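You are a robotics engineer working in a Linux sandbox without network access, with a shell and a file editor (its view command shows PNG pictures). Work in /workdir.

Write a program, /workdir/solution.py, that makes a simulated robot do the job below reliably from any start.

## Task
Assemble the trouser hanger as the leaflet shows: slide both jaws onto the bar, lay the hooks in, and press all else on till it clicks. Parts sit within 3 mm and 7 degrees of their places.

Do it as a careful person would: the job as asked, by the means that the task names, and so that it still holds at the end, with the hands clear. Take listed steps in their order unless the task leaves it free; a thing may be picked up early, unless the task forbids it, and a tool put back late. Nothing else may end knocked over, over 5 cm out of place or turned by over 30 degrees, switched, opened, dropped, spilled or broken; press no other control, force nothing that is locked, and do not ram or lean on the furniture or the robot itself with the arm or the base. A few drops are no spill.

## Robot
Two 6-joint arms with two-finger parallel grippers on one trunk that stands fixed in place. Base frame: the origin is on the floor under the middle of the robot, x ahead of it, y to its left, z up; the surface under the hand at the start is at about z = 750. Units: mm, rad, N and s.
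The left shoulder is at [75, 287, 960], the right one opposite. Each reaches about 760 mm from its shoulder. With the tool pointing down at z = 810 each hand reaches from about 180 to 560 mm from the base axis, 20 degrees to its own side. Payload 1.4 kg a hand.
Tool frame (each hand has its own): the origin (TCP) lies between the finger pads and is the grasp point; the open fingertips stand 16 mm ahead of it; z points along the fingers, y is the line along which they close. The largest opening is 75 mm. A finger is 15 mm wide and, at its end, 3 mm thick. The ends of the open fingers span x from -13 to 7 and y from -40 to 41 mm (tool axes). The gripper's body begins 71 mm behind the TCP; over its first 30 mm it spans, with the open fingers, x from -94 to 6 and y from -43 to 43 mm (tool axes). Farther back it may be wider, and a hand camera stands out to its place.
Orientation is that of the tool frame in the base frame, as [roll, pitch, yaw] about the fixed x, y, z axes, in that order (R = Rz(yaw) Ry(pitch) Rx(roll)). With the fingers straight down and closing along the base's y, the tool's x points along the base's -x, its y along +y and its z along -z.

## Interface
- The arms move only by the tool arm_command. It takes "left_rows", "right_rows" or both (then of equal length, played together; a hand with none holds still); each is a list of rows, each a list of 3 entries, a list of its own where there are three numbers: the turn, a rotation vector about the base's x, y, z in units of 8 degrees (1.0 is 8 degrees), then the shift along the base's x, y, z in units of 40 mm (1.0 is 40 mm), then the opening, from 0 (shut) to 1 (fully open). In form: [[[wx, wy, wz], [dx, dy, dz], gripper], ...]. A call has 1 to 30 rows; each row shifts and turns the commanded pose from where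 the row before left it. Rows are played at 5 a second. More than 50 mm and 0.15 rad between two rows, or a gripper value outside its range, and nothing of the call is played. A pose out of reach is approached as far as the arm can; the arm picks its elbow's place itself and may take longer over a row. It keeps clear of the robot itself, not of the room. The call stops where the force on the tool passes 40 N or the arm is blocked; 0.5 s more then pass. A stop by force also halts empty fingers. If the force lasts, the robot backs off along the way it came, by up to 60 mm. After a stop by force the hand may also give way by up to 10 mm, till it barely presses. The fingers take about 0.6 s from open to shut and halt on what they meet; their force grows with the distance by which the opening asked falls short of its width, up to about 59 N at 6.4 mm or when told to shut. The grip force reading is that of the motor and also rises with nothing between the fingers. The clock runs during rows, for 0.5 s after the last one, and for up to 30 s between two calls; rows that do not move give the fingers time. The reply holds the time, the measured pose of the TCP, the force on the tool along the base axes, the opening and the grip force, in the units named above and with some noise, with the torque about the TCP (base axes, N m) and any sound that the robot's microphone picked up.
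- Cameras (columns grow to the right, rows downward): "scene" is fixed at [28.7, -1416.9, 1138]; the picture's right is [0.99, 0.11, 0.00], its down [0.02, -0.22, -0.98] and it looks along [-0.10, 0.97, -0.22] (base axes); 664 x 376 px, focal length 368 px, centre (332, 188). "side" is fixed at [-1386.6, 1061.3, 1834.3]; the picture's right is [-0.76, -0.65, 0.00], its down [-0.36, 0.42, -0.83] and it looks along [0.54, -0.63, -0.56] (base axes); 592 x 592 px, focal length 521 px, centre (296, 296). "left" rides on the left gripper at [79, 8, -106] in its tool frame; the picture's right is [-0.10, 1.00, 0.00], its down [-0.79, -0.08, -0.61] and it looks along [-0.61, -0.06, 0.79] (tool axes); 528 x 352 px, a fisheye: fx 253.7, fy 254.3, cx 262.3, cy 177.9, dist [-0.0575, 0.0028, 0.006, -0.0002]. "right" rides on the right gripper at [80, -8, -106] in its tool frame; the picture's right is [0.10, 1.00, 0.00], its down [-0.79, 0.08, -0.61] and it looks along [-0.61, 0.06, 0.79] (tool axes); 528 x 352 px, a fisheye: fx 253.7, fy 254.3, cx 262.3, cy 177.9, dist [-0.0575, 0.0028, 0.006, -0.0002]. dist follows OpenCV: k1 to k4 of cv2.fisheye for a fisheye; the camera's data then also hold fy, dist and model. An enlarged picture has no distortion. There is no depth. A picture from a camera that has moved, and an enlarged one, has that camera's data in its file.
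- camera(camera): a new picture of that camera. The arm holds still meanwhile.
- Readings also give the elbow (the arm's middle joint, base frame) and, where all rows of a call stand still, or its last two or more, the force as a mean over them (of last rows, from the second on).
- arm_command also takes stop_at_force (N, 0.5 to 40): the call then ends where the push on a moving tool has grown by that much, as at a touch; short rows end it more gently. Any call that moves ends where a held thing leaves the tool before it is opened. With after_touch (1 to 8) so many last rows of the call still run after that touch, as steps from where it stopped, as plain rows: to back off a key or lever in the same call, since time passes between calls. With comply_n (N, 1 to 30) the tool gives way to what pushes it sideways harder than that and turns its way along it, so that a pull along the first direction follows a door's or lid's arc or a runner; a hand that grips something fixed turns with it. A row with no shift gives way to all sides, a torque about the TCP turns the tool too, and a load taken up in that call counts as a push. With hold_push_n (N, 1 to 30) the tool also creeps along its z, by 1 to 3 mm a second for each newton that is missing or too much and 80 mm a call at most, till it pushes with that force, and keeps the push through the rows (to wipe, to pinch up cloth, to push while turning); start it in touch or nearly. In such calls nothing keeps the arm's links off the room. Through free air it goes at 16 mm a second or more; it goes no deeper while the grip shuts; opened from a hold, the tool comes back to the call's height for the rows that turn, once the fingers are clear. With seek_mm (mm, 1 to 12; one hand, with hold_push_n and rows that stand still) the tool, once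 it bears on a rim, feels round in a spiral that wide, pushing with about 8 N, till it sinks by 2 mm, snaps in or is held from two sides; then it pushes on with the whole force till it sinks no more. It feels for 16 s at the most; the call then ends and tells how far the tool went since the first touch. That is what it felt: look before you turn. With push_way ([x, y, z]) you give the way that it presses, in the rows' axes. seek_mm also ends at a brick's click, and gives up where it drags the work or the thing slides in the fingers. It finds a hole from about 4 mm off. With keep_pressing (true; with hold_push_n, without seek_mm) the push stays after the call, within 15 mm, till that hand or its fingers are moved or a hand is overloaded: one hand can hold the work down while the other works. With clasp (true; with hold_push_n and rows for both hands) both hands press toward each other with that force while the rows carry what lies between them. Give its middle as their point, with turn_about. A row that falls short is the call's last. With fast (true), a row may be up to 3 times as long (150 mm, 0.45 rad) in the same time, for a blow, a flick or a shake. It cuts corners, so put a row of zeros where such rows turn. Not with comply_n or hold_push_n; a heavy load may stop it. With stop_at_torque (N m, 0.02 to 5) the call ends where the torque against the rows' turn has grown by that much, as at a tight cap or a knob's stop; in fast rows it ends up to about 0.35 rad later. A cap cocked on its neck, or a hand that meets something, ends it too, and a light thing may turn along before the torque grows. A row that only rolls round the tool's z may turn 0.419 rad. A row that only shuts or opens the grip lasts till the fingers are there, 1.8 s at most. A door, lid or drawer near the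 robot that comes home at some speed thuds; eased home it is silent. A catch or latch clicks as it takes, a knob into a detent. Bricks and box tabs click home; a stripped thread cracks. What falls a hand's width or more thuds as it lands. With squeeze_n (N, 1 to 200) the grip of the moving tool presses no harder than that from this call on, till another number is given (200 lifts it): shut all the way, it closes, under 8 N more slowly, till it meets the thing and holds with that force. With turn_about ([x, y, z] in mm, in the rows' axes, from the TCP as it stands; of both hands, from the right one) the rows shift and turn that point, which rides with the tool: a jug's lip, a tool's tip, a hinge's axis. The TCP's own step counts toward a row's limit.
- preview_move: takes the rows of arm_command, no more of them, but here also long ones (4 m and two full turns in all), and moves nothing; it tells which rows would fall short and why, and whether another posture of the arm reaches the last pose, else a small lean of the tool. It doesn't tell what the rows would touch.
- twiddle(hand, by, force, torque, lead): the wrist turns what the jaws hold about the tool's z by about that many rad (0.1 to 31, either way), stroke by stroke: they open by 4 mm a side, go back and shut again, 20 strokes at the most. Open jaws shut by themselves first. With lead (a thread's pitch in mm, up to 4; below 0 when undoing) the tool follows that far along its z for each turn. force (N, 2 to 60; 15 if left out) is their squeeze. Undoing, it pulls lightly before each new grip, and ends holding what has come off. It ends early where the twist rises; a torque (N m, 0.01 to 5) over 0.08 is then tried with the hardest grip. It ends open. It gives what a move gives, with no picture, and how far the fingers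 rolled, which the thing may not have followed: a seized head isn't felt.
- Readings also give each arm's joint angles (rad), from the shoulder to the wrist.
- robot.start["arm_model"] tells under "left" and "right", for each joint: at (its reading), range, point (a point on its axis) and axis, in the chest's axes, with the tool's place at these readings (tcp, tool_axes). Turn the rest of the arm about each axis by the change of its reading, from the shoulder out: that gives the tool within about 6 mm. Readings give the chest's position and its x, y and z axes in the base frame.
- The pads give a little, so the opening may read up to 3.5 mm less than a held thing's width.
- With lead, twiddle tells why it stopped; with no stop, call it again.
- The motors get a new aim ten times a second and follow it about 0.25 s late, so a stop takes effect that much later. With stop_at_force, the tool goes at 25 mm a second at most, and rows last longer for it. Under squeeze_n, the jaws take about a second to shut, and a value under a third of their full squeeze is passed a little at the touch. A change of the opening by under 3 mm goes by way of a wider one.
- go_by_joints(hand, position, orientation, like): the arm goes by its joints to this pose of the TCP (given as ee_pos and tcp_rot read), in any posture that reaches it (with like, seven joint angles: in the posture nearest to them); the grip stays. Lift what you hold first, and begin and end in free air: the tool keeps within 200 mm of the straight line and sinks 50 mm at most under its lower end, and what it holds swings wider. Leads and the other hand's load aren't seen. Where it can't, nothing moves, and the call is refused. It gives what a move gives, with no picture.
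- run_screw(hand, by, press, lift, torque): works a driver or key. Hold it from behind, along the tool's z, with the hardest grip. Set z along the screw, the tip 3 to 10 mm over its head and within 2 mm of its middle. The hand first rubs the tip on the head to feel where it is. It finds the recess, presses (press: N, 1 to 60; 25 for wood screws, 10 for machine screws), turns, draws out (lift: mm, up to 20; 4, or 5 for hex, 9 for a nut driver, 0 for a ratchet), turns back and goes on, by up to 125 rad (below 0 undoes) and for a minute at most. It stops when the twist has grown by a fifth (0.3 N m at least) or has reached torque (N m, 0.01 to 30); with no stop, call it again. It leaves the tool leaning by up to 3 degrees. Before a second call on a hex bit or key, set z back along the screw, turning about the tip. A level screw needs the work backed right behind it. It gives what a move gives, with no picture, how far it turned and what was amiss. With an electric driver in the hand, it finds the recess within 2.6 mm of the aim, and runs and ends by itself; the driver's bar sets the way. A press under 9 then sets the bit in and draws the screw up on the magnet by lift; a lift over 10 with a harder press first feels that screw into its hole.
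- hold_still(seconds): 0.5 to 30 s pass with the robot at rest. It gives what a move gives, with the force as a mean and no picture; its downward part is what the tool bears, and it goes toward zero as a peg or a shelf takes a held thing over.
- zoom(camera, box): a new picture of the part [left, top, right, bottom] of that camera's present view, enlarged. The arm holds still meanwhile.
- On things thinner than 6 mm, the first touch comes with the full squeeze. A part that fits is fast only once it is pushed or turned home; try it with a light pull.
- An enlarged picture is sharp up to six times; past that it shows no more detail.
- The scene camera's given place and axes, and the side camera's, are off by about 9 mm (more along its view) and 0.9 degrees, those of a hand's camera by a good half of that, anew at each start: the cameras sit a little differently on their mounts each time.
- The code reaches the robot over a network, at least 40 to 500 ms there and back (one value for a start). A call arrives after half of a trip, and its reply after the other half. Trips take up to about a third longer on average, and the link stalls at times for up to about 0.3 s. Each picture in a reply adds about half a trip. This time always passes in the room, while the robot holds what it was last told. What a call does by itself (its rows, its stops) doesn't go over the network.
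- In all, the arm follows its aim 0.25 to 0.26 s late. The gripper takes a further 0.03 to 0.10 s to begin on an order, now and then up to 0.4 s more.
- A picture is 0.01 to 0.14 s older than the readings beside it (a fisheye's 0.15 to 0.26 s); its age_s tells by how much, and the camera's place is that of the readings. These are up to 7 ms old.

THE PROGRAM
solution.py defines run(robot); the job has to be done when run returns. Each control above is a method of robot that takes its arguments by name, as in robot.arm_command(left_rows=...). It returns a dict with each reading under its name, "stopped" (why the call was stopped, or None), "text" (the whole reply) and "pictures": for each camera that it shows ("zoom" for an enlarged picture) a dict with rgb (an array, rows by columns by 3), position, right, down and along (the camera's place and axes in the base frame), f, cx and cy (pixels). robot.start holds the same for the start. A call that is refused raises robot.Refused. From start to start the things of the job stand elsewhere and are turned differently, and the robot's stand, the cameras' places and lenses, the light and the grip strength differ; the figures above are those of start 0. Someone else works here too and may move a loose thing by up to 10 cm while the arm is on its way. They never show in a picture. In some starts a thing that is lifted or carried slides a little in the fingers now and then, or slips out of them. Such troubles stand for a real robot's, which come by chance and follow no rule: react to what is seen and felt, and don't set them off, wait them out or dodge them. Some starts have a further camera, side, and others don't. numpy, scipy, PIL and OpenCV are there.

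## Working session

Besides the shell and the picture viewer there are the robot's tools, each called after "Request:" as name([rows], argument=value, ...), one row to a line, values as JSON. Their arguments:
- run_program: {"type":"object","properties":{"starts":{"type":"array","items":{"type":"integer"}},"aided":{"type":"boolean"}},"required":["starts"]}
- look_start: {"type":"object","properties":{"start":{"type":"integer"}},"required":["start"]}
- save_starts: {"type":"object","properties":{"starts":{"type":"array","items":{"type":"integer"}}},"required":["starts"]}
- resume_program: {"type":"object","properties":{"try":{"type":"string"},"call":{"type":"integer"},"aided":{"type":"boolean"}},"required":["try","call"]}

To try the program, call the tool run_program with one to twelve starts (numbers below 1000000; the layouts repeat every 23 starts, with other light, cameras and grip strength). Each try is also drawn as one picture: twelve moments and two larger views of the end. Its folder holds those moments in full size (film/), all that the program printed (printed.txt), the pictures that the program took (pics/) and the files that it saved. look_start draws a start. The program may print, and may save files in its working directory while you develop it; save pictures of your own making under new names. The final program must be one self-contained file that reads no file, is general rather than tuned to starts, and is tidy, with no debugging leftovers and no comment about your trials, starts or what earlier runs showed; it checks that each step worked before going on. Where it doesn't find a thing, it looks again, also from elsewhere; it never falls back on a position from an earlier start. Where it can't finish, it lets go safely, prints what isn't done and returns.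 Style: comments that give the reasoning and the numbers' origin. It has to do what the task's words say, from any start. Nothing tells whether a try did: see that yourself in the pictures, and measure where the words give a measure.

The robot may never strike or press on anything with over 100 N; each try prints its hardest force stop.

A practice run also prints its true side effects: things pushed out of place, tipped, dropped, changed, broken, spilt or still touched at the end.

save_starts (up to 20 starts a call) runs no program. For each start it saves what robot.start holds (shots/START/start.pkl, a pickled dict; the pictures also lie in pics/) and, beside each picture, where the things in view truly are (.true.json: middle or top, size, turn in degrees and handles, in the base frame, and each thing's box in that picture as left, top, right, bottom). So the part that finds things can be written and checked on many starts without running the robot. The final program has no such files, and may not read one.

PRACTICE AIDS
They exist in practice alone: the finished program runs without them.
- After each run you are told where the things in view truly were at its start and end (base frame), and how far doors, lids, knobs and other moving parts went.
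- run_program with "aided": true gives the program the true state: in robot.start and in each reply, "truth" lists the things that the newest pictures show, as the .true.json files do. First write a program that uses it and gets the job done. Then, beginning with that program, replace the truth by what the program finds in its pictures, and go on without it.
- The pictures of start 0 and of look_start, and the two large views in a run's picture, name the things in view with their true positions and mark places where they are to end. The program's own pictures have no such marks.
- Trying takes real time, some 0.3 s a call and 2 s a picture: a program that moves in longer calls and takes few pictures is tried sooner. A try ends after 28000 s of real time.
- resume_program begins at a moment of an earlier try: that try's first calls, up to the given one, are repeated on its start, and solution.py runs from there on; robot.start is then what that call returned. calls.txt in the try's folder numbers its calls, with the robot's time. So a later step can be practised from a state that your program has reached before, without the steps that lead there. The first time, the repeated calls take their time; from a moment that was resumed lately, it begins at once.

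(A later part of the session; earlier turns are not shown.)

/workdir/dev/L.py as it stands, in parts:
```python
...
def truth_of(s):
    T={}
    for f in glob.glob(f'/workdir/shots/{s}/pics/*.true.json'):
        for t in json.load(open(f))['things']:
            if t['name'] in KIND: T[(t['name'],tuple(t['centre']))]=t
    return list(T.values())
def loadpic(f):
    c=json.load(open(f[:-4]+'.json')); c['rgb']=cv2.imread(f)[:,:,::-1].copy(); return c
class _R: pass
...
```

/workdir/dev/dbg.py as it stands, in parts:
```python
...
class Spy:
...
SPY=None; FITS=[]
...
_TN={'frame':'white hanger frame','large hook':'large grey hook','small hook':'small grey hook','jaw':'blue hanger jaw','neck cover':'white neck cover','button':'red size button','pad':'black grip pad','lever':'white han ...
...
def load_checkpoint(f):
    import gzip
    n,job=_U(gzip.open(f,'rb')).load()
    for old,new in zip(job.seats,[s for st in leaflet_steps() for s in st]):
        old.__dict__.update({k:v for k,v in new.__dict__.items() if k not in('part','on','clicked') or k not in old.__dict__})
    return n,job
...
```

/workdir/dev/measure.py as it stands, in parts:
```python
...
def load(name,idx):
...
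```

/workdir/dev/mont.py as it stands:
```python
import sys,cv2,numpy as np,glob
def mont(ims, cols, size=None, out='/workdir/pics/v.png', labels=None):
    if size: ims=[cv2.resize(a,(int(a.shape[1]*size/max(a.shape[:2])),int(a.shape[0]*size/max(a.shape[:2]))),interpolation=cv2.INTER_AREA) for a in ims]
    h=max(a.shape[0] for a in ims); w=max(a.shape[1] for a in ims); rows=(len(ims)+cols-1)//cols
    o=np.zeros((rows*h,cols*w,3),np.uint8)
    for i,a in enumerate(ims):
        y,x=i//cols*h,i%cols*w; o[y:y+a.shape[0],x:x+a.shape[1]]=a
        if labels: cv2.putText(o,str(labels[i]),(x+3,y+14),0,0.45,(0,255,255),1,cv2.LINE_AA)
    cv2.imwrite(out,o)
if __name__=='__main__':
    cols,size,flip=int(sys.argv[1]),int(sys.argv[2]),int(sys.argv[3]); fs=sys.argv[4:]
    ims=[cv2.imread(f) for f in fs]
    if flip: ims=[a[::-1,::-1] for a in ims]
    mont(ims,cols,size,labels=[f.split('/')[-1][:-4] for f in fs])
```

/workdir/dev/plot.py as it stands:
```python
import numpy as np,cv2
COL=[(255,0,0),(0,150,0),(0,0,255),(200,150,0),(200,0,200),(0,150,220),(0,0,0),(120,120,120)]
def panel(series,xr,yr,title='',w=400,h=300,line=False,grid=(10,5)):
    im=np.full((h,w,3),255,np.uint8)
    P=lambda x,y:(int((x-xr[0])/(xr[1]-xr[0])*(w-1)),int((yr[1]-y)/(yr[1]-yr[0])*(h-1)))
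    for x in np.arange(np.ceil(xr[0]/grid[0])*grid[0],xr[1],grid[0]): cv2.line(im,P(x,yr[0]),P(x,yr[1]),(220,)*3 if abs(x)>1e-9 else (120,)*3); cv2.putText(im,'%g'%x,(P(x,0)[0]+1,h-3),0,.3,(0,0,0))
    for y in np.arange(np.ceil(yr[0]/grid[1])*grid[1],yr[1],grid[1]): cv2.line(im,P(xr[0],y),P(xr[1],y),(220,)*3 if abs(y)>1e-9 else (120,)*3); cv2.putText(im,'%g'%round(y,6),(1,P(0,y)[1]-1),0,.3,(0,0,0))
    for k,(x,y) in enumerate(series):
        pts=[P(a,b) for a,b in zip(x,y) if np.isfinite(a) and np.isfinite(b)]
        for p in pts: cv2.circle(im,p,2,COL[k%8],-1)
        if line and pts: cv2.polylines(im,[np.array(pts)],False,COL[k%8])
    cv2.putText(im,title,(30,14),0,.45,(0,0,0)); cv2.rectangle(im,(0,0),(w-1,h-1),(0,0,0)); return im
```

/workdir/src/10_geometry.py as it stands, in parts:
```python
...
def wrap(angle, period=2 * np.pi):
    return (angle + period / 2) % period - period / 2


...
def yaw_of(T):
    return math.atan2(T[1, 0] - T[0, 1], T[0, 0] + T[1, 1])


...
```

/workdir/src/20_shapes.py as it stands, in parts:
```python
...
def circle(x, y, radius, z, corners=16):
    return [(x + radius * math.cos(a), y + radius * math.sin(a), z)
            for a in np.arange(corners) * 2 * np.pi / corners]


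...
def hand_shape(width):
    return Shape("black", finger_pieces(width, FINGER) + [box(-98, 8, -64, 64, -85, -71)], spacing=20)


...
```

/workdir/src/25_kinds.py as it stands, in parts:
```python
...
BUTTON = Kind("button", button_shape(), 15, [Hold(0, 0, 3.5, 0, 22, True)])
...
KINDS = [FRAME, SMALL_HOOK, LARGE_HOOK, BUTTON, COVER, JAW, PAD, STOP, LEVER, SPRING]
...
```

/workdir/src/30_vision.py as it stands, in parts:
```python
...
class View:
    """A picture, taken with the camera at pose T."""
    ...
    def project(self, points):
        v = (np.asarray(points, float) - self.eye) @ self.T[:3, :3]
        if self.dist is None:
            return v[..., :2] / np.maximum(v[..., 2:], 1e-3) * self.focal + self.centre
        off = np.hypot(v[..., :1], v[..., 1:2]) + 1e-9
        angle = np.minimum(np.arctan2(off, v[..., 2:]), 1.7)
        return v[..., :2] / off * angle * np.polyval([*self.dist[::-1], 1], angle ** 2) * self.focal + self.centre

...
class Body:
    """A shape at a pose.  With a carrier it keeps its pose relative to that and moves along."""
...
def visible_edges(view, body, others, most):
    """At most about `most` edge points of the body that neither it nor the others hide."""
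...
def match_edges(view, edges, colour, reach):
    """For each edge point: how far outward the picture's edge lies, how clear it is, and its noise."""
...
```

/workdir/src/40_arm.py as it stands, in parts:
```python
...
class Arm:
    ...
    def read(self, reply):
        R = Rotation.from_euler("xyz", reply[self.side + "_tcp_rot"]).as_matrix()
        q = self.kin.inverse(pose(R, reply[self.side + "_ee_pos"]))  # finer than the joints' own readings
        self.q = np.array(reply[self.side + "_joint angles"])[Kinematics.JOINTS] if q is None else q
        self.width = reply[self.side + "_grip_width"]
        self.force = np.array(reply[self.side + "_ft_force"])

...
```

Request:
run_program(starts=[0,1,2,3,4,5,6,7,8,9,10,11], aided=true)

```text
start 0: the program ran to its end; ended at 117 s after 130 calls; force stops 0; side effects: none; picture: runs/013_start0/film.png
truly, at the start (base frame, mm): white hanger frame middle [492.0, -20.0, 759.0], turned 85.0 degrees; large grey hook middle [349.0, 369.0, 755.0], turned 65.0 degrees; small grey hook middle [382.0, -195.0, 756.0], turned 105.0 degrees; blue hanger jaw middle [330.0, 40.0, 761.0], turned -174.0 degrees; blue hanger jaw middle [537.0, -311.0, 761.0], turned 38.0 degrees; white neck cover middle [412.0, 288.0, 757.0], turned -19.0 degrees; red size button middle [635.0, -211.0, 755.0], turned 176.0 degrees; black grip pad middle [462.0, 201.0, 754.0], turned 168.0 degrees; white hanger lever middle [496.0, 295.0, 754.0], turned 161.0 degrees; wide steel spring middle [572.0, 129.0, 760.0], turned -24.0 degrees; grey end stop middle [389.0, 51.0, 757.0], turned 164.0 degrees; black grip pad middle [430.0, -435.0, 754.0], turned 99.0 degrees; white hanger lever middle [419.0, -296.0,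 754.0], turned 130.0 degrees; wide steel spring middle [621.0, -113.0, 760.0], turned 156.0 degrees; grey end stop middle [659.0, 16.0, 757.0], turned -68.0 degrees; teal dryer arm middle [375.0, -509.0, 758.0], turned 2.0 degrees
truly, at the end (base frame, mm): white hanger frame middle [492.0, -20.0, 759.0], turned 85.0 degrees; large grey hook middle [349.0, 369.0, 755.0], turned 65.0 degrees; small grey hook middle [382.0, -195.0, 756.0], turned 105.0 degrees; blue hanger jaw middle [330.0, 40.0, 761.0], turned -174.0 degrees; blue hanger jaw middle [537.0, -311.0, 761.0], turned 38.0 degrees; white neck cover middle [412.0, 288.0, 757.0], turned -19.0 degrees; red size button middle [635.0, -211.0, 755.0], turned 176.0 degrees; black grip pad middle [462.0, 201.0, 754.0], turned 168.0 degrees; white hanger lever middle [496.0, 295.0, 754.0], turned 161.0 degrees; wide steel spring middle [572.0, 129.0, 760.0], turned -24.0 degrees; grey end stop middle [389.0, 51.0, 757.0], turned 164.0 degrees; black grip pad middle [430.0, -435.0, 754.0], turned 99.0 degrees; white hanger lever middle [419.0, -296.0, 754.0], turned 130.0 degrees; grey end stop middle [659.0, 16.0, 757.0], turned -68.0 degrees; blue packet middle [375.0, 515.0, 758.0], turned -6.0 degrees; teal dryer arm middle [535.0, -509.0, 758.0], turned 178.0 degrees
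truly, parts that move: brown mailer right inner wall turns from 90 (shut) to 0 (open) degrees: 0 at the start, 0 to 0 on the way, 0 at the end
15 missing []
real 392 cpu 25

start 1: the program ran to its end; ended at 107 s after 118 calls; force stops 0; side effects: none; picture: runs/013_start1/film.png
truly, at the start (base frame, mm): white hanger frame middle [507.0, -60.0, 759.0], turned -90.0 degrees; large grey hook middle [615.0, 114.0, 755.0], turned 91.0 degrees; small grey hook middle [375.0, -466.0, 756.0], turned -21.0 degrees; blue hanger jaw middle [418.0, 231.0, 761.0], turned 158.0 degrees; blue hanger jaw middle [367.0, -110.0, 761.0], turned 140.0 degrees; white neck cover middle [727.0, 243.0, 757.0], turned -141.0 degrees; red size button middle [441.0, -98.0, 755.0], turned -138.0 degrees; black grip pad middle [497.0, 283.0, 754.0], turned 135.0 degrees; white hanger lever middle [387.0, 55.0, 754.0], turned 171.0 degrees; wide steel spring middle [544.0, 214.0, 760.0], turned -141.0 degrees; grey end stop middle [393.0, -225.0, 757.0], turned -108.0 degrees; black grip pad middle [686.0, -275.0, 754.0], turned 75.0 degrees; white hanger lever middle [598.0, -414.0, 754.0], turned -157.0 degrees; wide steel spring middle [673.0, -171.0, 760.0], turned -130.0 degrees; grey end stop middle [634.0, -107.0, 757.0], turned 58.0 degrees; blue packet middle [425.0, 465.0, 758.0], turned -6.0 degrees
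truly, at the end (base frame, mm): white hanger frame middle [507.0, -60.0, 759.0], turned -90.0 degrees; large grey hook middle [615.0, 114.0, 755.0], turned 91.0 degrees; small grey hook middle [375.0, -466.0, 756.0], turned -21.0 degrees; blue hanger jaw middle [418.0, 231.0, 761.0], turned 158.0 degrees; blue hanger jaw middle [367.0, -110.0, 761.0], turned 140.0 degrees; white neck cover middle [727.0, 243.0, 757.0], turned -141.0 degrees; red size button middle [441.0, -98.0, 755.0], turned -138.0 degrees; black grip pad middle [497.0, 283.0, 754.0], turned 135.0 degrees; white hanger lever middle [387.0, 55.0, 754.0], turned 171.0 degrees; wide steel spring middle [544.0, 214.0, 760.0], turned -141.0 degrees; grey end stop middle [393.0, -225.0, 757.0], turned -108.0 degrees; black grip pad middle [686.0, -275.0, 754.0], turned 75.0 degrees; white hanger lever middle [598.0, -414.0, 754.0], turned -157.0 degrees; wide steel spring middle [673.0, -171.0, 760.0], turned -130.0 degrees; grey end stop middle [634.0, -107.0, 757.0], turned 58.0 degrees; blue packet middle [425.0, 465.0, 758.0], turned -6.0 degrees
truly, parts that move: brown mailer right front ear turns from 90 (shut) to 0 (open) degrees: -0 at the start, -0 to -0 on the way, -0 at the end
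15 missing []
real 351 cpu 22

start 2: the program ran to its end; ended at 98 s after 138 calls; force stops 0; side effects: none; picture: runs/013_start2/film.png
truly, at the start (base frame, mm): white hanger frame middle [407.0, -60.0, 759.0], turned -90.0 degrees; large grey hook middle [559.0, 40.0, 755.0], turned 69.0 degrees; small grey hook middle [275.0, -199.0, 756.0], turned -6.0 degrees; blue hanger jaw middle [436.0, 174.0, 761.0], turned 47.0 degrees; blue hanger jaw middle [433.0, -432.0, 761.0], turned 116.0 degrees; white neck cover middle [292.0, 101.0, 757.0], turned 62.0 degrees; red size button middle [495.0, -180.0, 755.0], turned -161.0 degrees; black grip pad middle [288.0, 251.0, 754.0], turned 130.0 degrees; white hanger lever middle [343.0, 345.0, 754.0], turned 105.0 degrees; wide steel spring middle [563.0, 205.0, 760.0], turned -123.0 degrees; grey end stop middle [342.0, -71.0, 757.0], turned -106.0 degrees; black grip pad middle [341.0, -23.0, 754.0], turned 96.0 degrees; white hanger lever middle [549.0, -89.0, 754.0], turned -178.0 degrees; wide steel spring middle [477.0, -342.0, 760.0], turned -27.0 degrees; grey end stop middle [233.0, 77.0, 757.0], turned 131.0 degrees; blue packet middle [325.0, 465.0, 758.0], turned -6.0 degrees
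truly, at the end (base frame, mm): white hanger frame middle [407.0, -60.0, 759.0], turned -90.0 degrees; large grey hook middle [559.0, 40.0, 755.0], turned 69.0 degrees; small grey hook middle [275.0, -199.0, 756.0], turned -6.0 degrees; blue hanger jaw middle [436.0, 174.0, 761.0], turned 47.0 degrees; blue hanger jaw middle [433.0, -432.0, 761.0], turned 116.0 degrees; white neck cover middle [292.0, 101.0, 757.0], turned 62.0 degrees; red size button middle [495.0, -180.0, 755.0], turned -161.0 degrees; black grip pad middle [288.0, 251.0, 754.0], turned 130.0 degrees; white hanger lever middle [343.0, 345.0, 754.0], turned 105.0 degrees; wide steel spring middle [563.0, 205.0, 760.0], turned -123.0 degrees; grey end stop middle [342.0, -71.0, 757.0], turned -106.0 degrees; black grip pad middle [341.0, -23.0, 754.0], turned 96.0 degrees; white hanger lever middle [549.0, -89.0, 754.0], turned -178.0 degrees; wide steel spring middle [477.0, -342.0, 760.0], turned -27.0 degrees; grey end stop middle [233.0, 77.0, 757.0], turned 131.0 degrees; blue packet middle [325.0, 465.0, 758.0], turned -6.0 degrees
16 missing []
real 387 cpu 29

start 3: the program ran to its end; ended at 138 s after 119 calls; force stops 0; side effects: none; picture: runs/013_start3/film.png
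truly, at the start (base frame, mm): white hanger frame middle [461.0, -73.0, 759.0], turned -96.0 degrees; large grey hook middle [597.0, -232.0, 755.0], turned -175.0 degrees; small grey hook middle [331.0, -376.0, 756.0], turned -161.0 degrees; blue hanger jaw middle [313.0, 29.0, 761.0], turned -45.0 degrees; blue hanger jaw middle [515.0, -482.0, 761.0], turned 82.0 degrees; white neck cover middle [510.0, 192.0, 757.0], turned 130.0 degrees; red size button middle [576.0, -357.0, 755.0], turned 93.0 degrees; black grip pad middle [343.0, 197.0, 754.0], turned 79.0 degrees; white hanger lever middle [337.0, 352.0, 754.0], turned -48.0 degrees; wide steel spring middle [623.0, 17.0, 760.0], turned -178.0 degrees; grey end stop middle [630.0, 239.0, 757.0], turned 7.0 degrees; black grip pad middle [573.0, 21.0, 754.0], turned -10.0 degrees; white hanger lever middle [343.0, -155.0, 754.0], turned 104.0 degrees; wide steel spring middle [560.0, -45.0, 760.0], turned 8.0 degrees; teal dryer arm middle [375.0, -559.0, 758.0], turned 2.0 degrees; teal dryer arm middle [535.0, -559.0, 758.0], turned 178.0 degrees
truly, at the end (base frame, mm): white hanger frame middle [461.0, -73.0, 759.0], turned -96.0 degrees; large grey hook middle [597.0, -232.0, 755.0], turned -175.0 degrees; small grey hook middle [331.0, -376.0, 756.0], turned -161.0 degrees; blue hanger jaw middle [313.0, 29.0, 761.0], turned -45.0 degrees; blue hanger jaw middle [515.0, -482.0, 761.0], turned 82.0 degrees; white neck cover middle [510.0, 192.0, 757.0], turned 130.0 degrees; red size button middle [576.0, -357.0, 755.0], turned 93.0 degrees; black grip pad middle [343.0, 197.0, 754.0], turned 79.0 degrees; white hanger lever middle [337.0, 352.0, 754.0], turned -48.0 degrees; grey end stop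 middle [630.0, 239.0, 757.0], turned 7.0 degrees; black grip pad middle [573.0, 21.0, 754.0], turned -10.0 degrees; white hanger lever middle [343.0, -155.0, 754.0], turned 104.0 degrees; wide steel spring middle [560.0, -45.0, 760.0], turned 8.0 degrees; grey end stop middle [595.0, -122.0, 757.0], turned -127.0 degrees; blue packet middle [375.0, 465.0, 758.0], turned -6.0 degrees; brown mailer right front ear middle [313.0, 655.0, 751.0], turned to -0.0 degrees (shut 90.0, open 0.0)
truly, parts that move: brown mailer right front ear turns from 90 (shut) to 0 (open) degrees: -0 at the start, -0 to -0 on the way, -0 at the end
16 missing []
real 394 cpu 24

start 4: the program ran to its end; ended at 108 s after 116 calls; force stops 0; side effects: none; picture: runs/013_start4/film.png
truly, at the start (base frame, mm): white hanger frame middle [446.0, -69.0, 759.0], turned 86.0 degrees; large grey hook middle [647.0, 171.0, 755.0], turned 86.0 degrees; small grey hook middle [543.0, 8.0, 756.0], turned -157.0 degrees; blue hanger jaw middle [464.0, 185.0, 761.0], turned -138.0 degrees; blue hanger jaw middle [573.0, -275.0, 761.0], turned -76.0 degrees; white neck cover middle [707.0, -37.0, 757.0], turned -169.0 degrees; red size button middle [680.0, -141.0, 755.0], turned -32.0 degrees; black grip pad middle [569.0, 301.0, 754.0], turned -12.0 degrees; white hanger lever middle [429.0, 430.0, 754.0], turned -54.0 degrees; wide steel spring middle [515.0, 363.0, 760.0], turned 16.0 degrees; grey end stop middle [324.0, -76.0, 757.0], turned 170.0 degrees; black grip pad middle [549.0, -411.0, 754.0], turned -151.0 degrees; white hanger lever middle [401.0, -363.0, 754.0], turned -153.0 degrees; wide steel spring middle [514.0, -357.0, 760.0], turned 112.0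 degrees; grey end stop middle [541.0, -116.0, 757.0], turned -59.0 degrees; teal dryer arm middle [425.0, -509.0, 758.0], turned 2.0 degrees
truly, at the end (base frame, mm): white hanger frame middle [446.0, -69.0, 759.0], turned 86.0 degrees; large grey hook middle [647.0, 171.0, 755.0], turned 86.0 degrees; small grey hook middle [543.0, 8.0, 756.0], turned -157.0 degrees; blue hanger jaw middle [464.0, 185.0, 761.0], turned -138.0 degrees; blue hanger jaw middle [573.0, -275.0, 761.0], turned -76.0 degrees; white neck cover middle [707.0, -37.0, 757.0], turned -169.0 degrees; black grip pad middle [569.0, 301.0, 754.0], turned -12.0 degrees; white hanger lever middle [429.0, 430.0, 754.0], turned -54.0 degrees; wide steel spring middle [515.0, 363.0, 760.0], turned 16.0 degrees; grey end stop middle [324.0, -76.0, 757.0], turned 170.0 degrees; black grip pad middle [549.0, -411.0, 754.0], turned -151.0 degrees; white hanger lever middle [401.0, -363.0, 754.0], turned -153.0 degrees; wide steel spring middle [514.0, -357.0, 760.0], turned 112.0 degrees; grey end stop middle [541.0, -116.0, 757.0], turned -59.0 degrees; teal dryer arm middle [425.0, -509.0, 758.0], turned 2.0 degrees; blue packet middle [425.0, 515.0, 758.0], turned -6.0 degrees
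truly, parts that move: brown mailer right front ear turns from 90 (shut) to 0 (open) degrees: -0 at the start, -0 to -0 on the way, -0 at the end; brown mailer right inner wall turns from 90 (shut) to 0 (open) degrees: 0 at the start, 0 to 0 on the way, 0 at the end
15 missing []
real 336 cpu 25

start 5: the program ran to its end; ended at 103 s after 156 calls; force stops 0; side effects: none; picture: runs/013_start5/film.png
truly, at the start (base frame, mm): white hanger frame middle [507.0, -66.0, 759.0], turned -88.0 degrees; large grey hook middle [706.0, -46.0, 755.0], turned -156.0 degrees; small grey hook middle [586.0, -58.0, 756.0], turned -4.0 degrees; blue hanger jaw middle [543.0, 238.0, 761.0], turned 67.0 degrees; blue hanger jaw middle [420.0, -68.0, 761.0], turned 11.0 degrees; white neck cover middle [650.0, 151.0, 757.0], turned -92.0 degrees; red size button middle [363.0, -228.0, 755.0], turned -7.0 degrees; black grip pad middle [400.0, 398.0, 754.0], turned 148.0 degrees; white hanger lever middle [370.0, 322.0, 754.0], turned 118.0 degrees; wide steel spring middle [384.0, 37.0, 760.0], turned -48.0 degrees; grey end stop middle [324.0, -15.0, 757.0], turned 27.0 degrees; black grip pad middle [660.0, -287.0, 754.0], turned 34.0 degrees; white hanger lever middle [445.0, -354.0, 754.0], turned 117.0 degrees; wide steel spring middle [611.0, -260.0, 760.0], turned -135.0 degrees; grey end stop middle [601.0, -446.0, 757.0], turned -129.0 degrees; blue packet middle [425.0, 465.0, 758.0], turned -6.0 degrees
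truly, at the end (base frame, mm): white hanger frame middle [507.0, -66.0, 759.0], turned -88.0 degrees; large grey hook middle [706.0, -46.0, 755.0], turned -156.0 degrees; small grey hook middle [586.0, -58.0, 756.0], turned -4.0 degrees; blue hanger jaw middle [543.0, 238.0, 761.0], turned 67.0 degrees; blue hanger jaw middle [420.0, -68.0, 761.0], turned 11.0 degrees; white neck cover middle [650.0, 151.0, 757.0], turned -92.0 degrees; red size button middle [363.0, -228.0, 755.0], turned -7.0 degrees; black grip pad middle [400.0, 398.0, 754.0], turned 148.0 degrees; white hanger lever middle [370.0, 322.0, 754.0], turned 118.0 degrees; wide steel spring middle [384.0, 37.0, 760.0], turned -48.0 degrees; grey end stop middle [324.0, -15.0, 757.0], turned 27.0 degrees; black grip pad middle [660.0, -287.0, 754.0], turned 34.0 degrees; white hanger lever middle [445.0, -354.0, 754.0], turned 117.0 degrees; wide steel spring middle [611.0, -260.0, 760.0], turned -135.0 degrees; grey end stop middle [601.0, -446.0, 757.0], turned -129.0 degrees; blue packet middle [425.0, 465.0, 758.0], turned -6.0 degrees
truly, parts that move: brown mailer right front ear turns from 90 (shut) to 0 (open) degrees: -0 at the start, -0 to -0 on the way, -0 at the end; brown mailer right inner wall turns from 90 (shut) to 0 (open) degrees: 0 at the start, 0 to 0 on the way, 0 at the end
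15 missing []
real 386 cpu 27

start 6: the program ran to its end; ended at 89 s after 131 calls; force stops 0; side effects: none; picture: runs/013_start6/film.png
truly, at the start (base frame, mm): white hanger frame middle [468.0, -112.0, 759.0], turned 93.0 degrees; large grey hook middle [567.0, 133.0, 755.0], turned -73.0 degrees; small grey hook middle [317.0, -43.0, 756.0], turned 175.0 degrees; blue hanger jaw middle [354.0, 427.0, 761.0], turned -174.0 degrees; blue hanger jaw middle [363.0, -406.0, 761.0], turned 112.0 degrees; white neck cover middle [388.0, 26.0, 757.0], turned 137.0 degrees; red size button middle [615.0, -274.0, 755.0], turned 110.0 degrees; black grip pad middle [335.0, 44.0, 754.0], turned 82.0 degrees; white hanger lever middle [542.0, 254.0, 754.0], turned 157.0 degrees; wide steel spring middle [616.0, 356.0, 760.0], turned -15.0 degrees; grey end stop middle [400.0, -154.0, 757.0], turned -42.0 degrees; black grip pad middle [575.0, -76.0, 754.0], turned -70.0 degrees; white hanger lever middle [576.0, -195.0, 754.0], turned 64.0 degrees; wide steel spring middle [396.0, -73.0, 760.0], turned -149.0 degrees; grey end stop middle [433.0, -333.0, 757.0], turned -138.0 degrees; teal dryer arm middle [375.0, -509.0, 758.0], turned 2.0 degrees
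truly, at the end (base frame, mm): white hanger frame middle [468.0, -112.0, 759.0], turned 93.0 degrees; large grey hook middle [567.0, 133.0, 755.0], turned -73.0 degrees; small grey hook middle [317.0, -43.0, 756.0], turned 175.0 degrees; blue hanger jaw middle [354.0, 427.0, 761.0], turned -174.0 degrees; blue hanger jaw middle [363.0, -406.0, 761.0], turned 112.0 degrees; white neck cover middle [388.0, 26.0, 757.0], turned 137.0 degrees; red size button middle [615.0, -274.0, 755.0], turned 110.0 degrees; black grip pad middle [335.0, 44.0, 754.0], turned 82.0 degrees; white hanger lever middle [542.0, 254.0, 754.0], turned 157.0 degrees; wide steel spring middle [616.0, 356.0, 760.0], turned -15.0 degrees; grey end stop middle [400.0, -154.0, 757.0], turned -42.0 degrees; black grip pad middle [575.0, -76.0, 754.0], turned -70.0 degrees; white hanger lever middle [576.0, -195.0, 754.0], turned 64.0 degrees; wide steel spring middle [396.0, -73.0, 760.0], turned -149.0 degrees; grey end stop middle [433.0, -333.0, 757.0], turned -138.0 degrees; blue packet middle [375.0, 515.0, 758.0], turned -6.0 degrees
16 missing []
real 359 cpu 26

start 7: the program ran to its end; ended at 106 s after 131 calls; force stops 0; side effects: none; picture: runs/013_start7/film.png
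truly, at the start (base frame, mm): white hanger frame middle [449.0, -50.0, 759.0], turned -93.0 degrees; large grey hook middle [593.0, 80.0, 755.0], turned 69.0 degrees; small grey hook middle [653.0, -166.0, 756.0], turned 4.0 degrees; blue hanger jaw middle [564.0, -49.0, 761.0], turned 129.0 degrees; blue hanger jaw middle [414.0, -326.0, 761.0], turned 1.0 degrees; white neck cover middle [367.0, 170.0, 757.0], turned -96.0 degrees; red size button middle [319.0, -164.0, 755.0], turned -97.0 degrees; white hanger lever middle [565.0, 229.0, 754.0], turned 15.0 degrees; wide steel spring middle [400.0, 258.0, 760.0], turned 78.0 degrees; grey end stop middle [598.0, 313.0, 757.0], turned -134.0 degrees; black grip pad middle [578.0, -153.0, 754.0], turned -77.0 degrees; white hanger lever middle [528.0, -445.0, 754.0], turned -69.0 degrees; wide steel spring middle [549.0, -262.0, 760.0], turned -19.0 degrees; grey end stop middle [303.0, -45.0, 757.0], turned 140.0 degrees; blue packet middle [375.0, 465.0, 758.0], turned -6.0 degrees; brown mailer right inner wall middle [410.0, 581.0, 751.0], turned to 0.0 degrees (shut 90.0, open 0.0)
truly, at the end (base frame, mm): white hanger frame middle [449.0, -50.0, 759.0], turned -93.0 degrees; large grey hook middle [593.0, 80.0, 755.0], turned 69.0 degrees; small grey hook middle [653.0, -166.0, 756.0], turned 4.0 degrees; blue hanger jaw middle [564.0, -49.0, 761.0], turned 129.0 degrees; blue hanger jaw middle [414.0, -326.0, 761.0], turned 1.0 degrees; white neck cover middle [367.0, 170.0, 757.0], turned -96.0 degrees; red size button middle [319.0, -164.0, 755.0], turned -97.0 degrees; black grip pad middle [673.0, 226.0, 754.0], turned -147.0 degrees; white hanger lever middle [565.0, 229.0, 754.0], turned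 15.0 degrees; wide steel spring middle [400.0, 258.0, 760.0], turned 78.0 degrees; grey end stop middle [598.0, 313.0, 757.0], turned -134.0 degrees; white hanger lever middle [528.0, -445.0, 754.0], turned -69.0 degrees; wide steel spring middle [549.0, -262.0, 760.0], turned -19.0 degrees; grey end stop middle [303.0, -45.0, 757.0], turned 140.0 degrees; blue packet middle [375.0, 465.0, 758.0], turned -6.0 degrees; brown mailer right front ear middle [313.0, 655.0, 751.0], turned to -0.0 degrees (shut 90.0, open 0.0)
truly, parts that move: brown mailer right inner wall turns from 90 (shut) to 0 (open) degrees: 0 at the start, 0 to 0 on the way, 0 at the end; brown mailer right front ear turns from 90 (shut) to 0 (open) degrees: -0 at the start, -0 to -0 on the way, -0 at the end
15 missing []
real 383 cpu 25

start 8: the program ran to its end; ended at 91 s after 138 calls; force stops 0; side effects: none; picture: runs/013_start8/film.png
truly, at the start (base frame, mm): white hanger frame middle [457.0, -60.0, 759.0], turned -90.0 degrees; large grey hook middle [612.0, 39.0, 755.0], turned 87.0 degrees; small grey hook middle [629.0, -69.0, 756.0], turned 90.0 degrees; blue hanger jaw middle [484.0, 223.0, 761.0], turned -158.0 degrees; blue hanger jaw middle [340.0, -277.0, 761.0], turned 148.0 degrees; white neck cover middle [376.0, 293.0, 757.0], turned 35.0 degrees; red size button middle [536.0, -96.0, 755.0], turned -100.0 degrees; black grip pad middle [312.0, -59.0, 754.0], turned 136.0 degrees; white hanger lever middle [363.0, 53.0, 754.0], turned -161.0 degrees; wide steel spring middle [594.0, 186.0, 760.0], turned 80.0 degrees; grey end stop middle [496.0, 138.0, 757.0], turned 164.0 degrees; black grip pad middle [563.0, -56.0, 754.0], turned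 164.0 degrees; white hanger lever middle [551.0, -245.0, 754.0], turned 3.0 degrees; wide steel spring middle [633.0, -266.0, 760.0], turned 159.0 degrees; grey end stop middle [547.0, -150.0, 757.0], turned 69.0 degrees; teal dryer arm middle [375.0, -559.0, 758.0], turned 2.0 degrees
truly, at the end (base frame, mm): white hanger frame middle [457.0, -60.0, 759.0], turned -90.0 degrees; large grey hook middle [612.0, 39.0, 755.0], turned 87.0 degrees; small grey hook middle [629.0, -69.0, 756.0], turned 90.0 degrees; blue hanger jaw middle [484.0, 223.0, 761.0], turned -158.0 degrees; blue hanger jaw middle [340.0, -277.0, 761.0], turned 148.0 degrees; white neck cover middle [376.0, 293.0, 757.0], turned 35.0 degrees; red size button middle [536.0, -96.0, 755.0], turned -100.0 degrees; black grip pad middle [312.0, -59.0, 754.0], turned 136.0 degrees; white hanger lever middle [363.0, 53.0, 754.0], turned -161.0 degrees; wide steel spring middle [594.0, 186.0, 760.0], turned 80.0 degrees; grey end stop middle [496.0, 138.0, 757.0], turned 164.0 degrees; black grip pad middle [563.0, -56.0, 754.0], turned 164.0 degrees; white hanger lever middle [551.0, -245.0, 754.0], turned 3.0 degrees; wide steel spring middle [633.0, -266.0, 760.0], turned 159.0 degrees; grey end stop middle [547.0, -150.0, 757.0], turned 69.0 degrees; blue packet middle [375.0, 465.0, 758.0], turned -6.0 degrees
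16 missing []
real 395 cpu 26

start 9: the program ran to its end; ended at 114 s after 136 calls; force stops 0; side effects: none; picture: runs/013_start9/film.png
truly, at the start (base frame, mm): white hanger frame middle [358.0, -45.0, 759.0], turned -103.0 degrees; large grey hook middle [537.0, 132.0, 755.0], turned -50.0 degrees; small grey hook middle [616.0, -88.0, 756.0], turned 147.0 degrees; blue hanger jaw middle [389.0, 228.0, 761.0], turned 79.0 degrees; blue hanger jaw middle [518.0, -284.0, 761.0], turned 30.0 degrees; white neck cover middle [237.0, 159.0, 757.0], turned 151.0 degrees; red size button middle [550.0, -410.0, 755.0], turned 44.0 degrees; black grip pad middle [601.0, 285.0, 754.0], turned 151.0 degrees; white hanger lever middle [334.0, 346.0, 754.0], turned 67.0 degrees; wide steel spring middle [531.0, 278.0, 760.0], turned 168.0 degrees; grey end stop middle [462.0, 295.0, 757.0], turned 37.0 degrees; black grip pad middle [413.0, -298.0, 754.0], turned 91.0 degrees; white hanger lever middle [312.0, -357.0, 754.0], turned 170.0 degrees; wide steel spring middle [457.0, -83.0, 760.0], turned -13.0 degrees; grey end stop middle [533.0, -28.0, 757.0], turned 60.0 degrees; blue packet middle [325.0, 465.0, 758.0], turned -6.0 degrees
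truly, at the end (base frame, mm): white hanger frame middle [358.0, -45.0, 759.0], turned -103.0 degrees; large grey hook middle [537.0, 132.0, 755.0], turned -50.0 degrees; small grey hook middle [616.0, -88.0, 756.0], turned 147.0 degrees; blue hanger jaw middle [389.0, 228.0, 761.0], turned 79.0 degrees; blue hanger jaw middle [518.0, -284.0, 761.0], turned 30.0 degrees; white neck cover middle [237.0, 159.0, 757.0], turned 151.0 degrees; red size button middle [550.0, -410.0, 755.0], turned 44.0 degrees; black grip pad middle [601.0, 285.0, 754.0], turned 151.0 degrees; white hanger lever middle [334.0, 346.0, 754.0], turned 67.0 degrees; wide steel spring middle [531.0, 278.0, 760.0], turned 168.0 degrees; grey end stop middle [462.0, 295.0, 757.0], turned 37.0 degrees; black grip pad middle [413.0, -298.0, 754.0], turned 91.0 degrees; white hanger lever middle [312.0, -357.0, 754.0], turned 170.0 degrees; wide steel spring middle [457.0, -83.0, 760.0], turned -13.0 degrees; grey end stop middle [533.0, -28.0, 757.0], turned 60.0 degrees; blue packet middle [325.0, 465.0, 758.0], turned -6.0 degrees
15 missing []
real 397 cpu 28

start 10: the program ran to its end; ended at 90 s after 136 calls; force stops 0; side effects: none; picture: runs/013_start10/film.png
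truly, at the start (base frame, mm): white hanger frame middle [454.0, 22.0, 759.0], turned -169.0 degrees; large grey hook middle [609.0, 383.0, 755.0], turned 72.0 degrees; small grey hook middle [585.0, -100.0, 756.0], turned -11.0 degrees; blue hanger jaw middle [441.0, 257.0, 761.0], turned 177.0 degrees; blue hanger jaw middle [524.0, -223.0, 761.0], turned 25.0 degrees; white neck cover middle [667.0, 209.0, 757.0], turned 14.0 degrees; red size button middle [341.0, -106.0, 755.0], turned -31.0 degrees; black grip pad middle [525.0, 224.0, 754.0], turned -89.0 degrees; white hanger lever middle [459.0, 410.0, 754.0], turned -134.0 degrees; wide steel spring middle [634.0, 134.0, 760.0], turned -122.0 degrees; grey end stop middle [434.0, 111.0, 757.0], turned 84.0 degrees; black grip pad middle [429.0, -86.0, 754.0], turned 89.0 degrees; white hanger lever middle [391.0, -299.0, 754.0], turned -175.0 degrees; wide steel spring middle [470.0, -356.0, 760.0], turned 135.0 degrees; grey end stop middle [303.0, -176.0, 757.0], turned -102.0 degrees; blue packet middle [375.0, 515.0, 758.0], turned -6.0 degrees
truly, at the end (base frame, mm): white hanger frame middle [454.0, 22.0, 759.0], turned -169.0 degrees; large grey hook middle [609.0, 383.0, 755.0], turned 72.0 degrees; small grey hook middle [585.0, -100.0, 756.0], turned -11.0 degrees; blue hanger jaw middle [441.0, 257.0, 761.0], turned 177.0 degrees; blue hanger jaw middle [524.0, -223.0, 761.0], turned 25.0 degrees; white neck cover middle [667.0, 209.0, 757.0], turned 14.0 degrees; red size button middle [341.0, -106.0, 755.0], turned -31.0 degrees; black grip pad middle [525.0, 224.0, 754.0], turned -89.0 degrees; white hanger lever middle [459.0, 410.0, 754.0], turned -134.0 degrees; grey end stop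 middle [434.0, 111.0, 757.0], turned 84.0 degrees; black grip pad middle [429.0, -86.0, 754.0], turned 89.0 degrees; white hanger lever middle [391.0, -299.0, 754.0], turned -175.0 degrees; wide steel spring middle [470.0, -356.0, 760.0], turned 135.0 degrees; grey end stop middle [303.0, -176.0, 757.0], turned -102.0 degrees; blue packet middle [375.0, 515.0, 758.0], turned -6.0 degrees; teal dryer arm middle [535.0, -509.0, 758.0], turned 178.0 degrees
truly, parts that move: brown mailer right inner wall turns from 90 (shut) to 0 (open) degrees: 0 at the start, 0 to 0 on the way, 0 at the end; brown mailer right front ear turns from 90 (shut) to 0 (open) degrees: -0 at the start, -0 to -0 on the way, -0 at the end
15 missing []
real 350 cpu 23

start 11: the program ran to its end; ended at 125 s after 142 calls; force stops 0; side effects: none; picture: runs/013_start11/film.png
truly, at the start (base frame, mm): white hanger frame middle [489.0, 33.0, 759.0], turned -82.0 degrees; large grey hook middle [625.0, 10.0, 755.0], turned 50.0 degrees; small grey hook middle [357.0, -107.0, 756.0], turned 67.0 degrees; blue hanger jaw middle [477.0, 318.0, 761.0], turned 20.0 degrees; blue hanger jaw middle [617.0, -235.0, 761.0], turned -173.0 degrees; white neck cover middle [401.0, 361.0, 757.0], turned -27.0 degrees; red size button middle [511.0, -303.0, 755.0], turned -8.0 degrees; black grip pad middle [404.0, -35.0, 754.0], turned -78.0 degrees; white hanger lever middle [603.0, 165.0, 754.0], turned 10.0 degrees; wide steel spring middle [314.0, 207.0, 760.0], turned 64.0 degrees; grey end stop middle [339.0, -2.0, 757.0], turned -110.0 degrees; black grip pad middle [502.0, -213.0, 754.0], turned -105.0 degrees; white hanger lever middle [449.0, -205.0, 754.0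], turned 1.0 degrees; wide steel spring middle [654.0, -125.0, 760.0], turned -37.0 degrees; grey end stop middle [302.0, 114.0, 757.0], turned 128.0 degrees; teal dryer arm middle [375.0, -459.0, 758.0], turned 2.0 degrees
truly, at the end (base frame, mm): white hanger frame middle [489.0, 33.0, 759.0], turned -82.0 degrees; large grey hook middle [625.0, 10.0, 755.0], turned 50.0 degrees; small grey hook middle [357.0, -107.0, 756.0], turned 67.0 degrees; blue hanger jaw middle [477.0, 318.0, 761.0], turned 20.0 degrees; blue hanger jaw middle [617.0, -235.0, 761.0], turned -173.0 degrees; white neck cover middle [401.0, 361.0, 757.0], turned -27.0 degrees; red size button middle [511.0, -303.0, 755.0], turned -8.0 degrees; black grip pad middle [404.0, -35.0, 754.0], turned -78.0 degrees; white hanger lever middle [603.0, 165.0, 754.0], turned 10.0 degrees; wide steel spring middle [314.0, 207.0, 760.0], turned 64.0 degrees; grey end stop middle [339.0, -2.0, 757.0], turned -110.0 degrees; black grip pad middle [502.0, -213.0, 754.0], turned -105.0 degrees; white hanger lever middle [449.0, -205.0, 754.0], turned 1.0 degrees; wide steel spring middle [654.0, -125.0, 760.0], turned -37.0 degrees; grey end stop middle [302.0, 114.0, 757.0], turned 128.0 degrees; teal dryer arm middle [535.0, -459.0, 758.0], turned 178.0 degrees
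15 missing []
real 378 cpu 24
```

```bash
cd /workdir && cat >> dev/L.py <<'E'
OFFLINE=1
_plain={k:globals()[k] for k in('fit','find_fingertips')}
exec(open('/workdir/dev/dbg.py').read()); globals().update(_plain)
def rundata(run):
    D=pickle.load(open(f'/workdir/runs/{run}/data.pkl','rb'))
    D['files']=[None]+sorted([f for f in glob.glob(f'/workdir/runs/{run}/pics/*.png') if not os.path.basename(f).startswith('000')],key=lambda f:int(os.path.basename(f).split('_')[0]))
    return D
def ck(run,k=-1):
    global SPY
    r=_R(); r.start={'time_s':0}; r.Refused=None; SPY=Spy(r)
    fs=sorted(glob.glob(f'/workdir/runs/{run}/ck_*.pkl'),key=lambda f:float(f.split('ck_')[1][:-4])); return load_checkpoint(fs[k])[1]
BYNAME={k.name:k for k in KINDS}
def refit(D,f):
    v=View(loadpic(D['files'][f['pic']]),f['view']); O=[Body(BYNAME[n].shape if isinstance(n,str) else hand_shape(round(n)),T) for n,T in f['others']]
    return v,Body(BYNAME[f['name']].shape,f['T'].copy()),O
def overlay(D,pic):
    F=[f for f in D['fits'] if f['pic']==pic]
    if not F: return np.ascontiguousarray(cv2.imread(D['files'][pic])[::-1,::-1])
    F=list({(f['name'],f['who']):f for f in F}.values())
    im=cv2.imread(D['files'][pic])
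    for f,col in zip(F,[(0,255,0),(0,255,255),(255,255,0),(255,0,255)]*3):
        v,b,O=refit(D,f); e=visible_edges(v,b,O,3000)
        if not len(e.points): continue
        off,st,no=match_edges(v,e,b.shape.colour,0.4); ok=(st>0.15)&(np.abs(off)<3*no)
        for p,o in zip(v.project(e.points),ok): cv2.circle(im,(int((p[0]-.5)*16),int((p[1]-.5)*16)),16,col if o else (0,0,255),-1,cv2.LINE_AA,4)
    return np.ascontiguousarray(im[::-1,::-1])
E
cat > dev/ov.py <<'E'
exec(open('/workdir/dev/L.py').read())
ims=[];lab=[]
for a in sys.argv[3:]:
    if 'start' in a: D=rundata(a)
    else: ims.append(overlay(D,int(a))); lab.append(a)
mont(ims,int(sys.argv[1]),int(sys.argv[2]),labels=lab)
E
cat > /tmp/a.py <<'E'
exec(open('/workdir/dev/L.py').read())
for s in range(12):
    j=ck(f'013_start{s}'); T=truth_of(s)
    for p in j.bench.parts:
        c=[t for t in T if t['name']==_TN[p.kind.name]]; t=min(c,key=lambda t:np.linalg.norm(p.centre-t['centre']))
        d=np.linalg.norm(p.centre-t['centre']); dy=wrap(np.degrees(yaw_of(p.T))-t['yaw'],p.kind.period); n=sum(x.stay is p.stay for x in j.bench.sightings)
        if d>20 or (abs(dy)>3 and p.kind is not BUTTON) or n<2: print(s,p,p.centre,round(d),round(dy,1),n)
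    os.system(f'grep fingers /workdir/runs/013_start{s}/log.txt | cut -d" " -f5,6 | tr "\n" " "; echo')
E
OMP_NUM_THREADS=1 python3 /tmp/a.py
```

```text
left 0.96 right 0.97 
left 0.99 right 0.98 
left 0.94 right 0.93 
left 0.99 right 0.94 
left 0.94 right 0.96 
left 0.98 right 0.97 
left 0.98 right 0.98 
left 0.98 right 0.98 
left 0.97 right 0.97 
left 0.96 right 0.96 
left 0.94 right 0.99 
left 0.88 left 0.97 right 0.97 
2 large hook [569.74  34.63 755.23] 12 -0.6 1
2 spring [ 285.21 -176.12  760.42] 254 -69.3 1
3 spring [457.73  83.79 760.42] 164 77.0 1
3 end stop [ 591.09 -112.41  757.15] 354 46.9 4
6 large hook [560.54 118.5  755.23] 16 23.4 1
6 spring [459.53  33.99 760.42] 124 61.3 1
7 pad [677.79 211.36 753.85] 378 -71.1 3
8 end stop [361.18  85.62 757.15] 145 34.3 1
```

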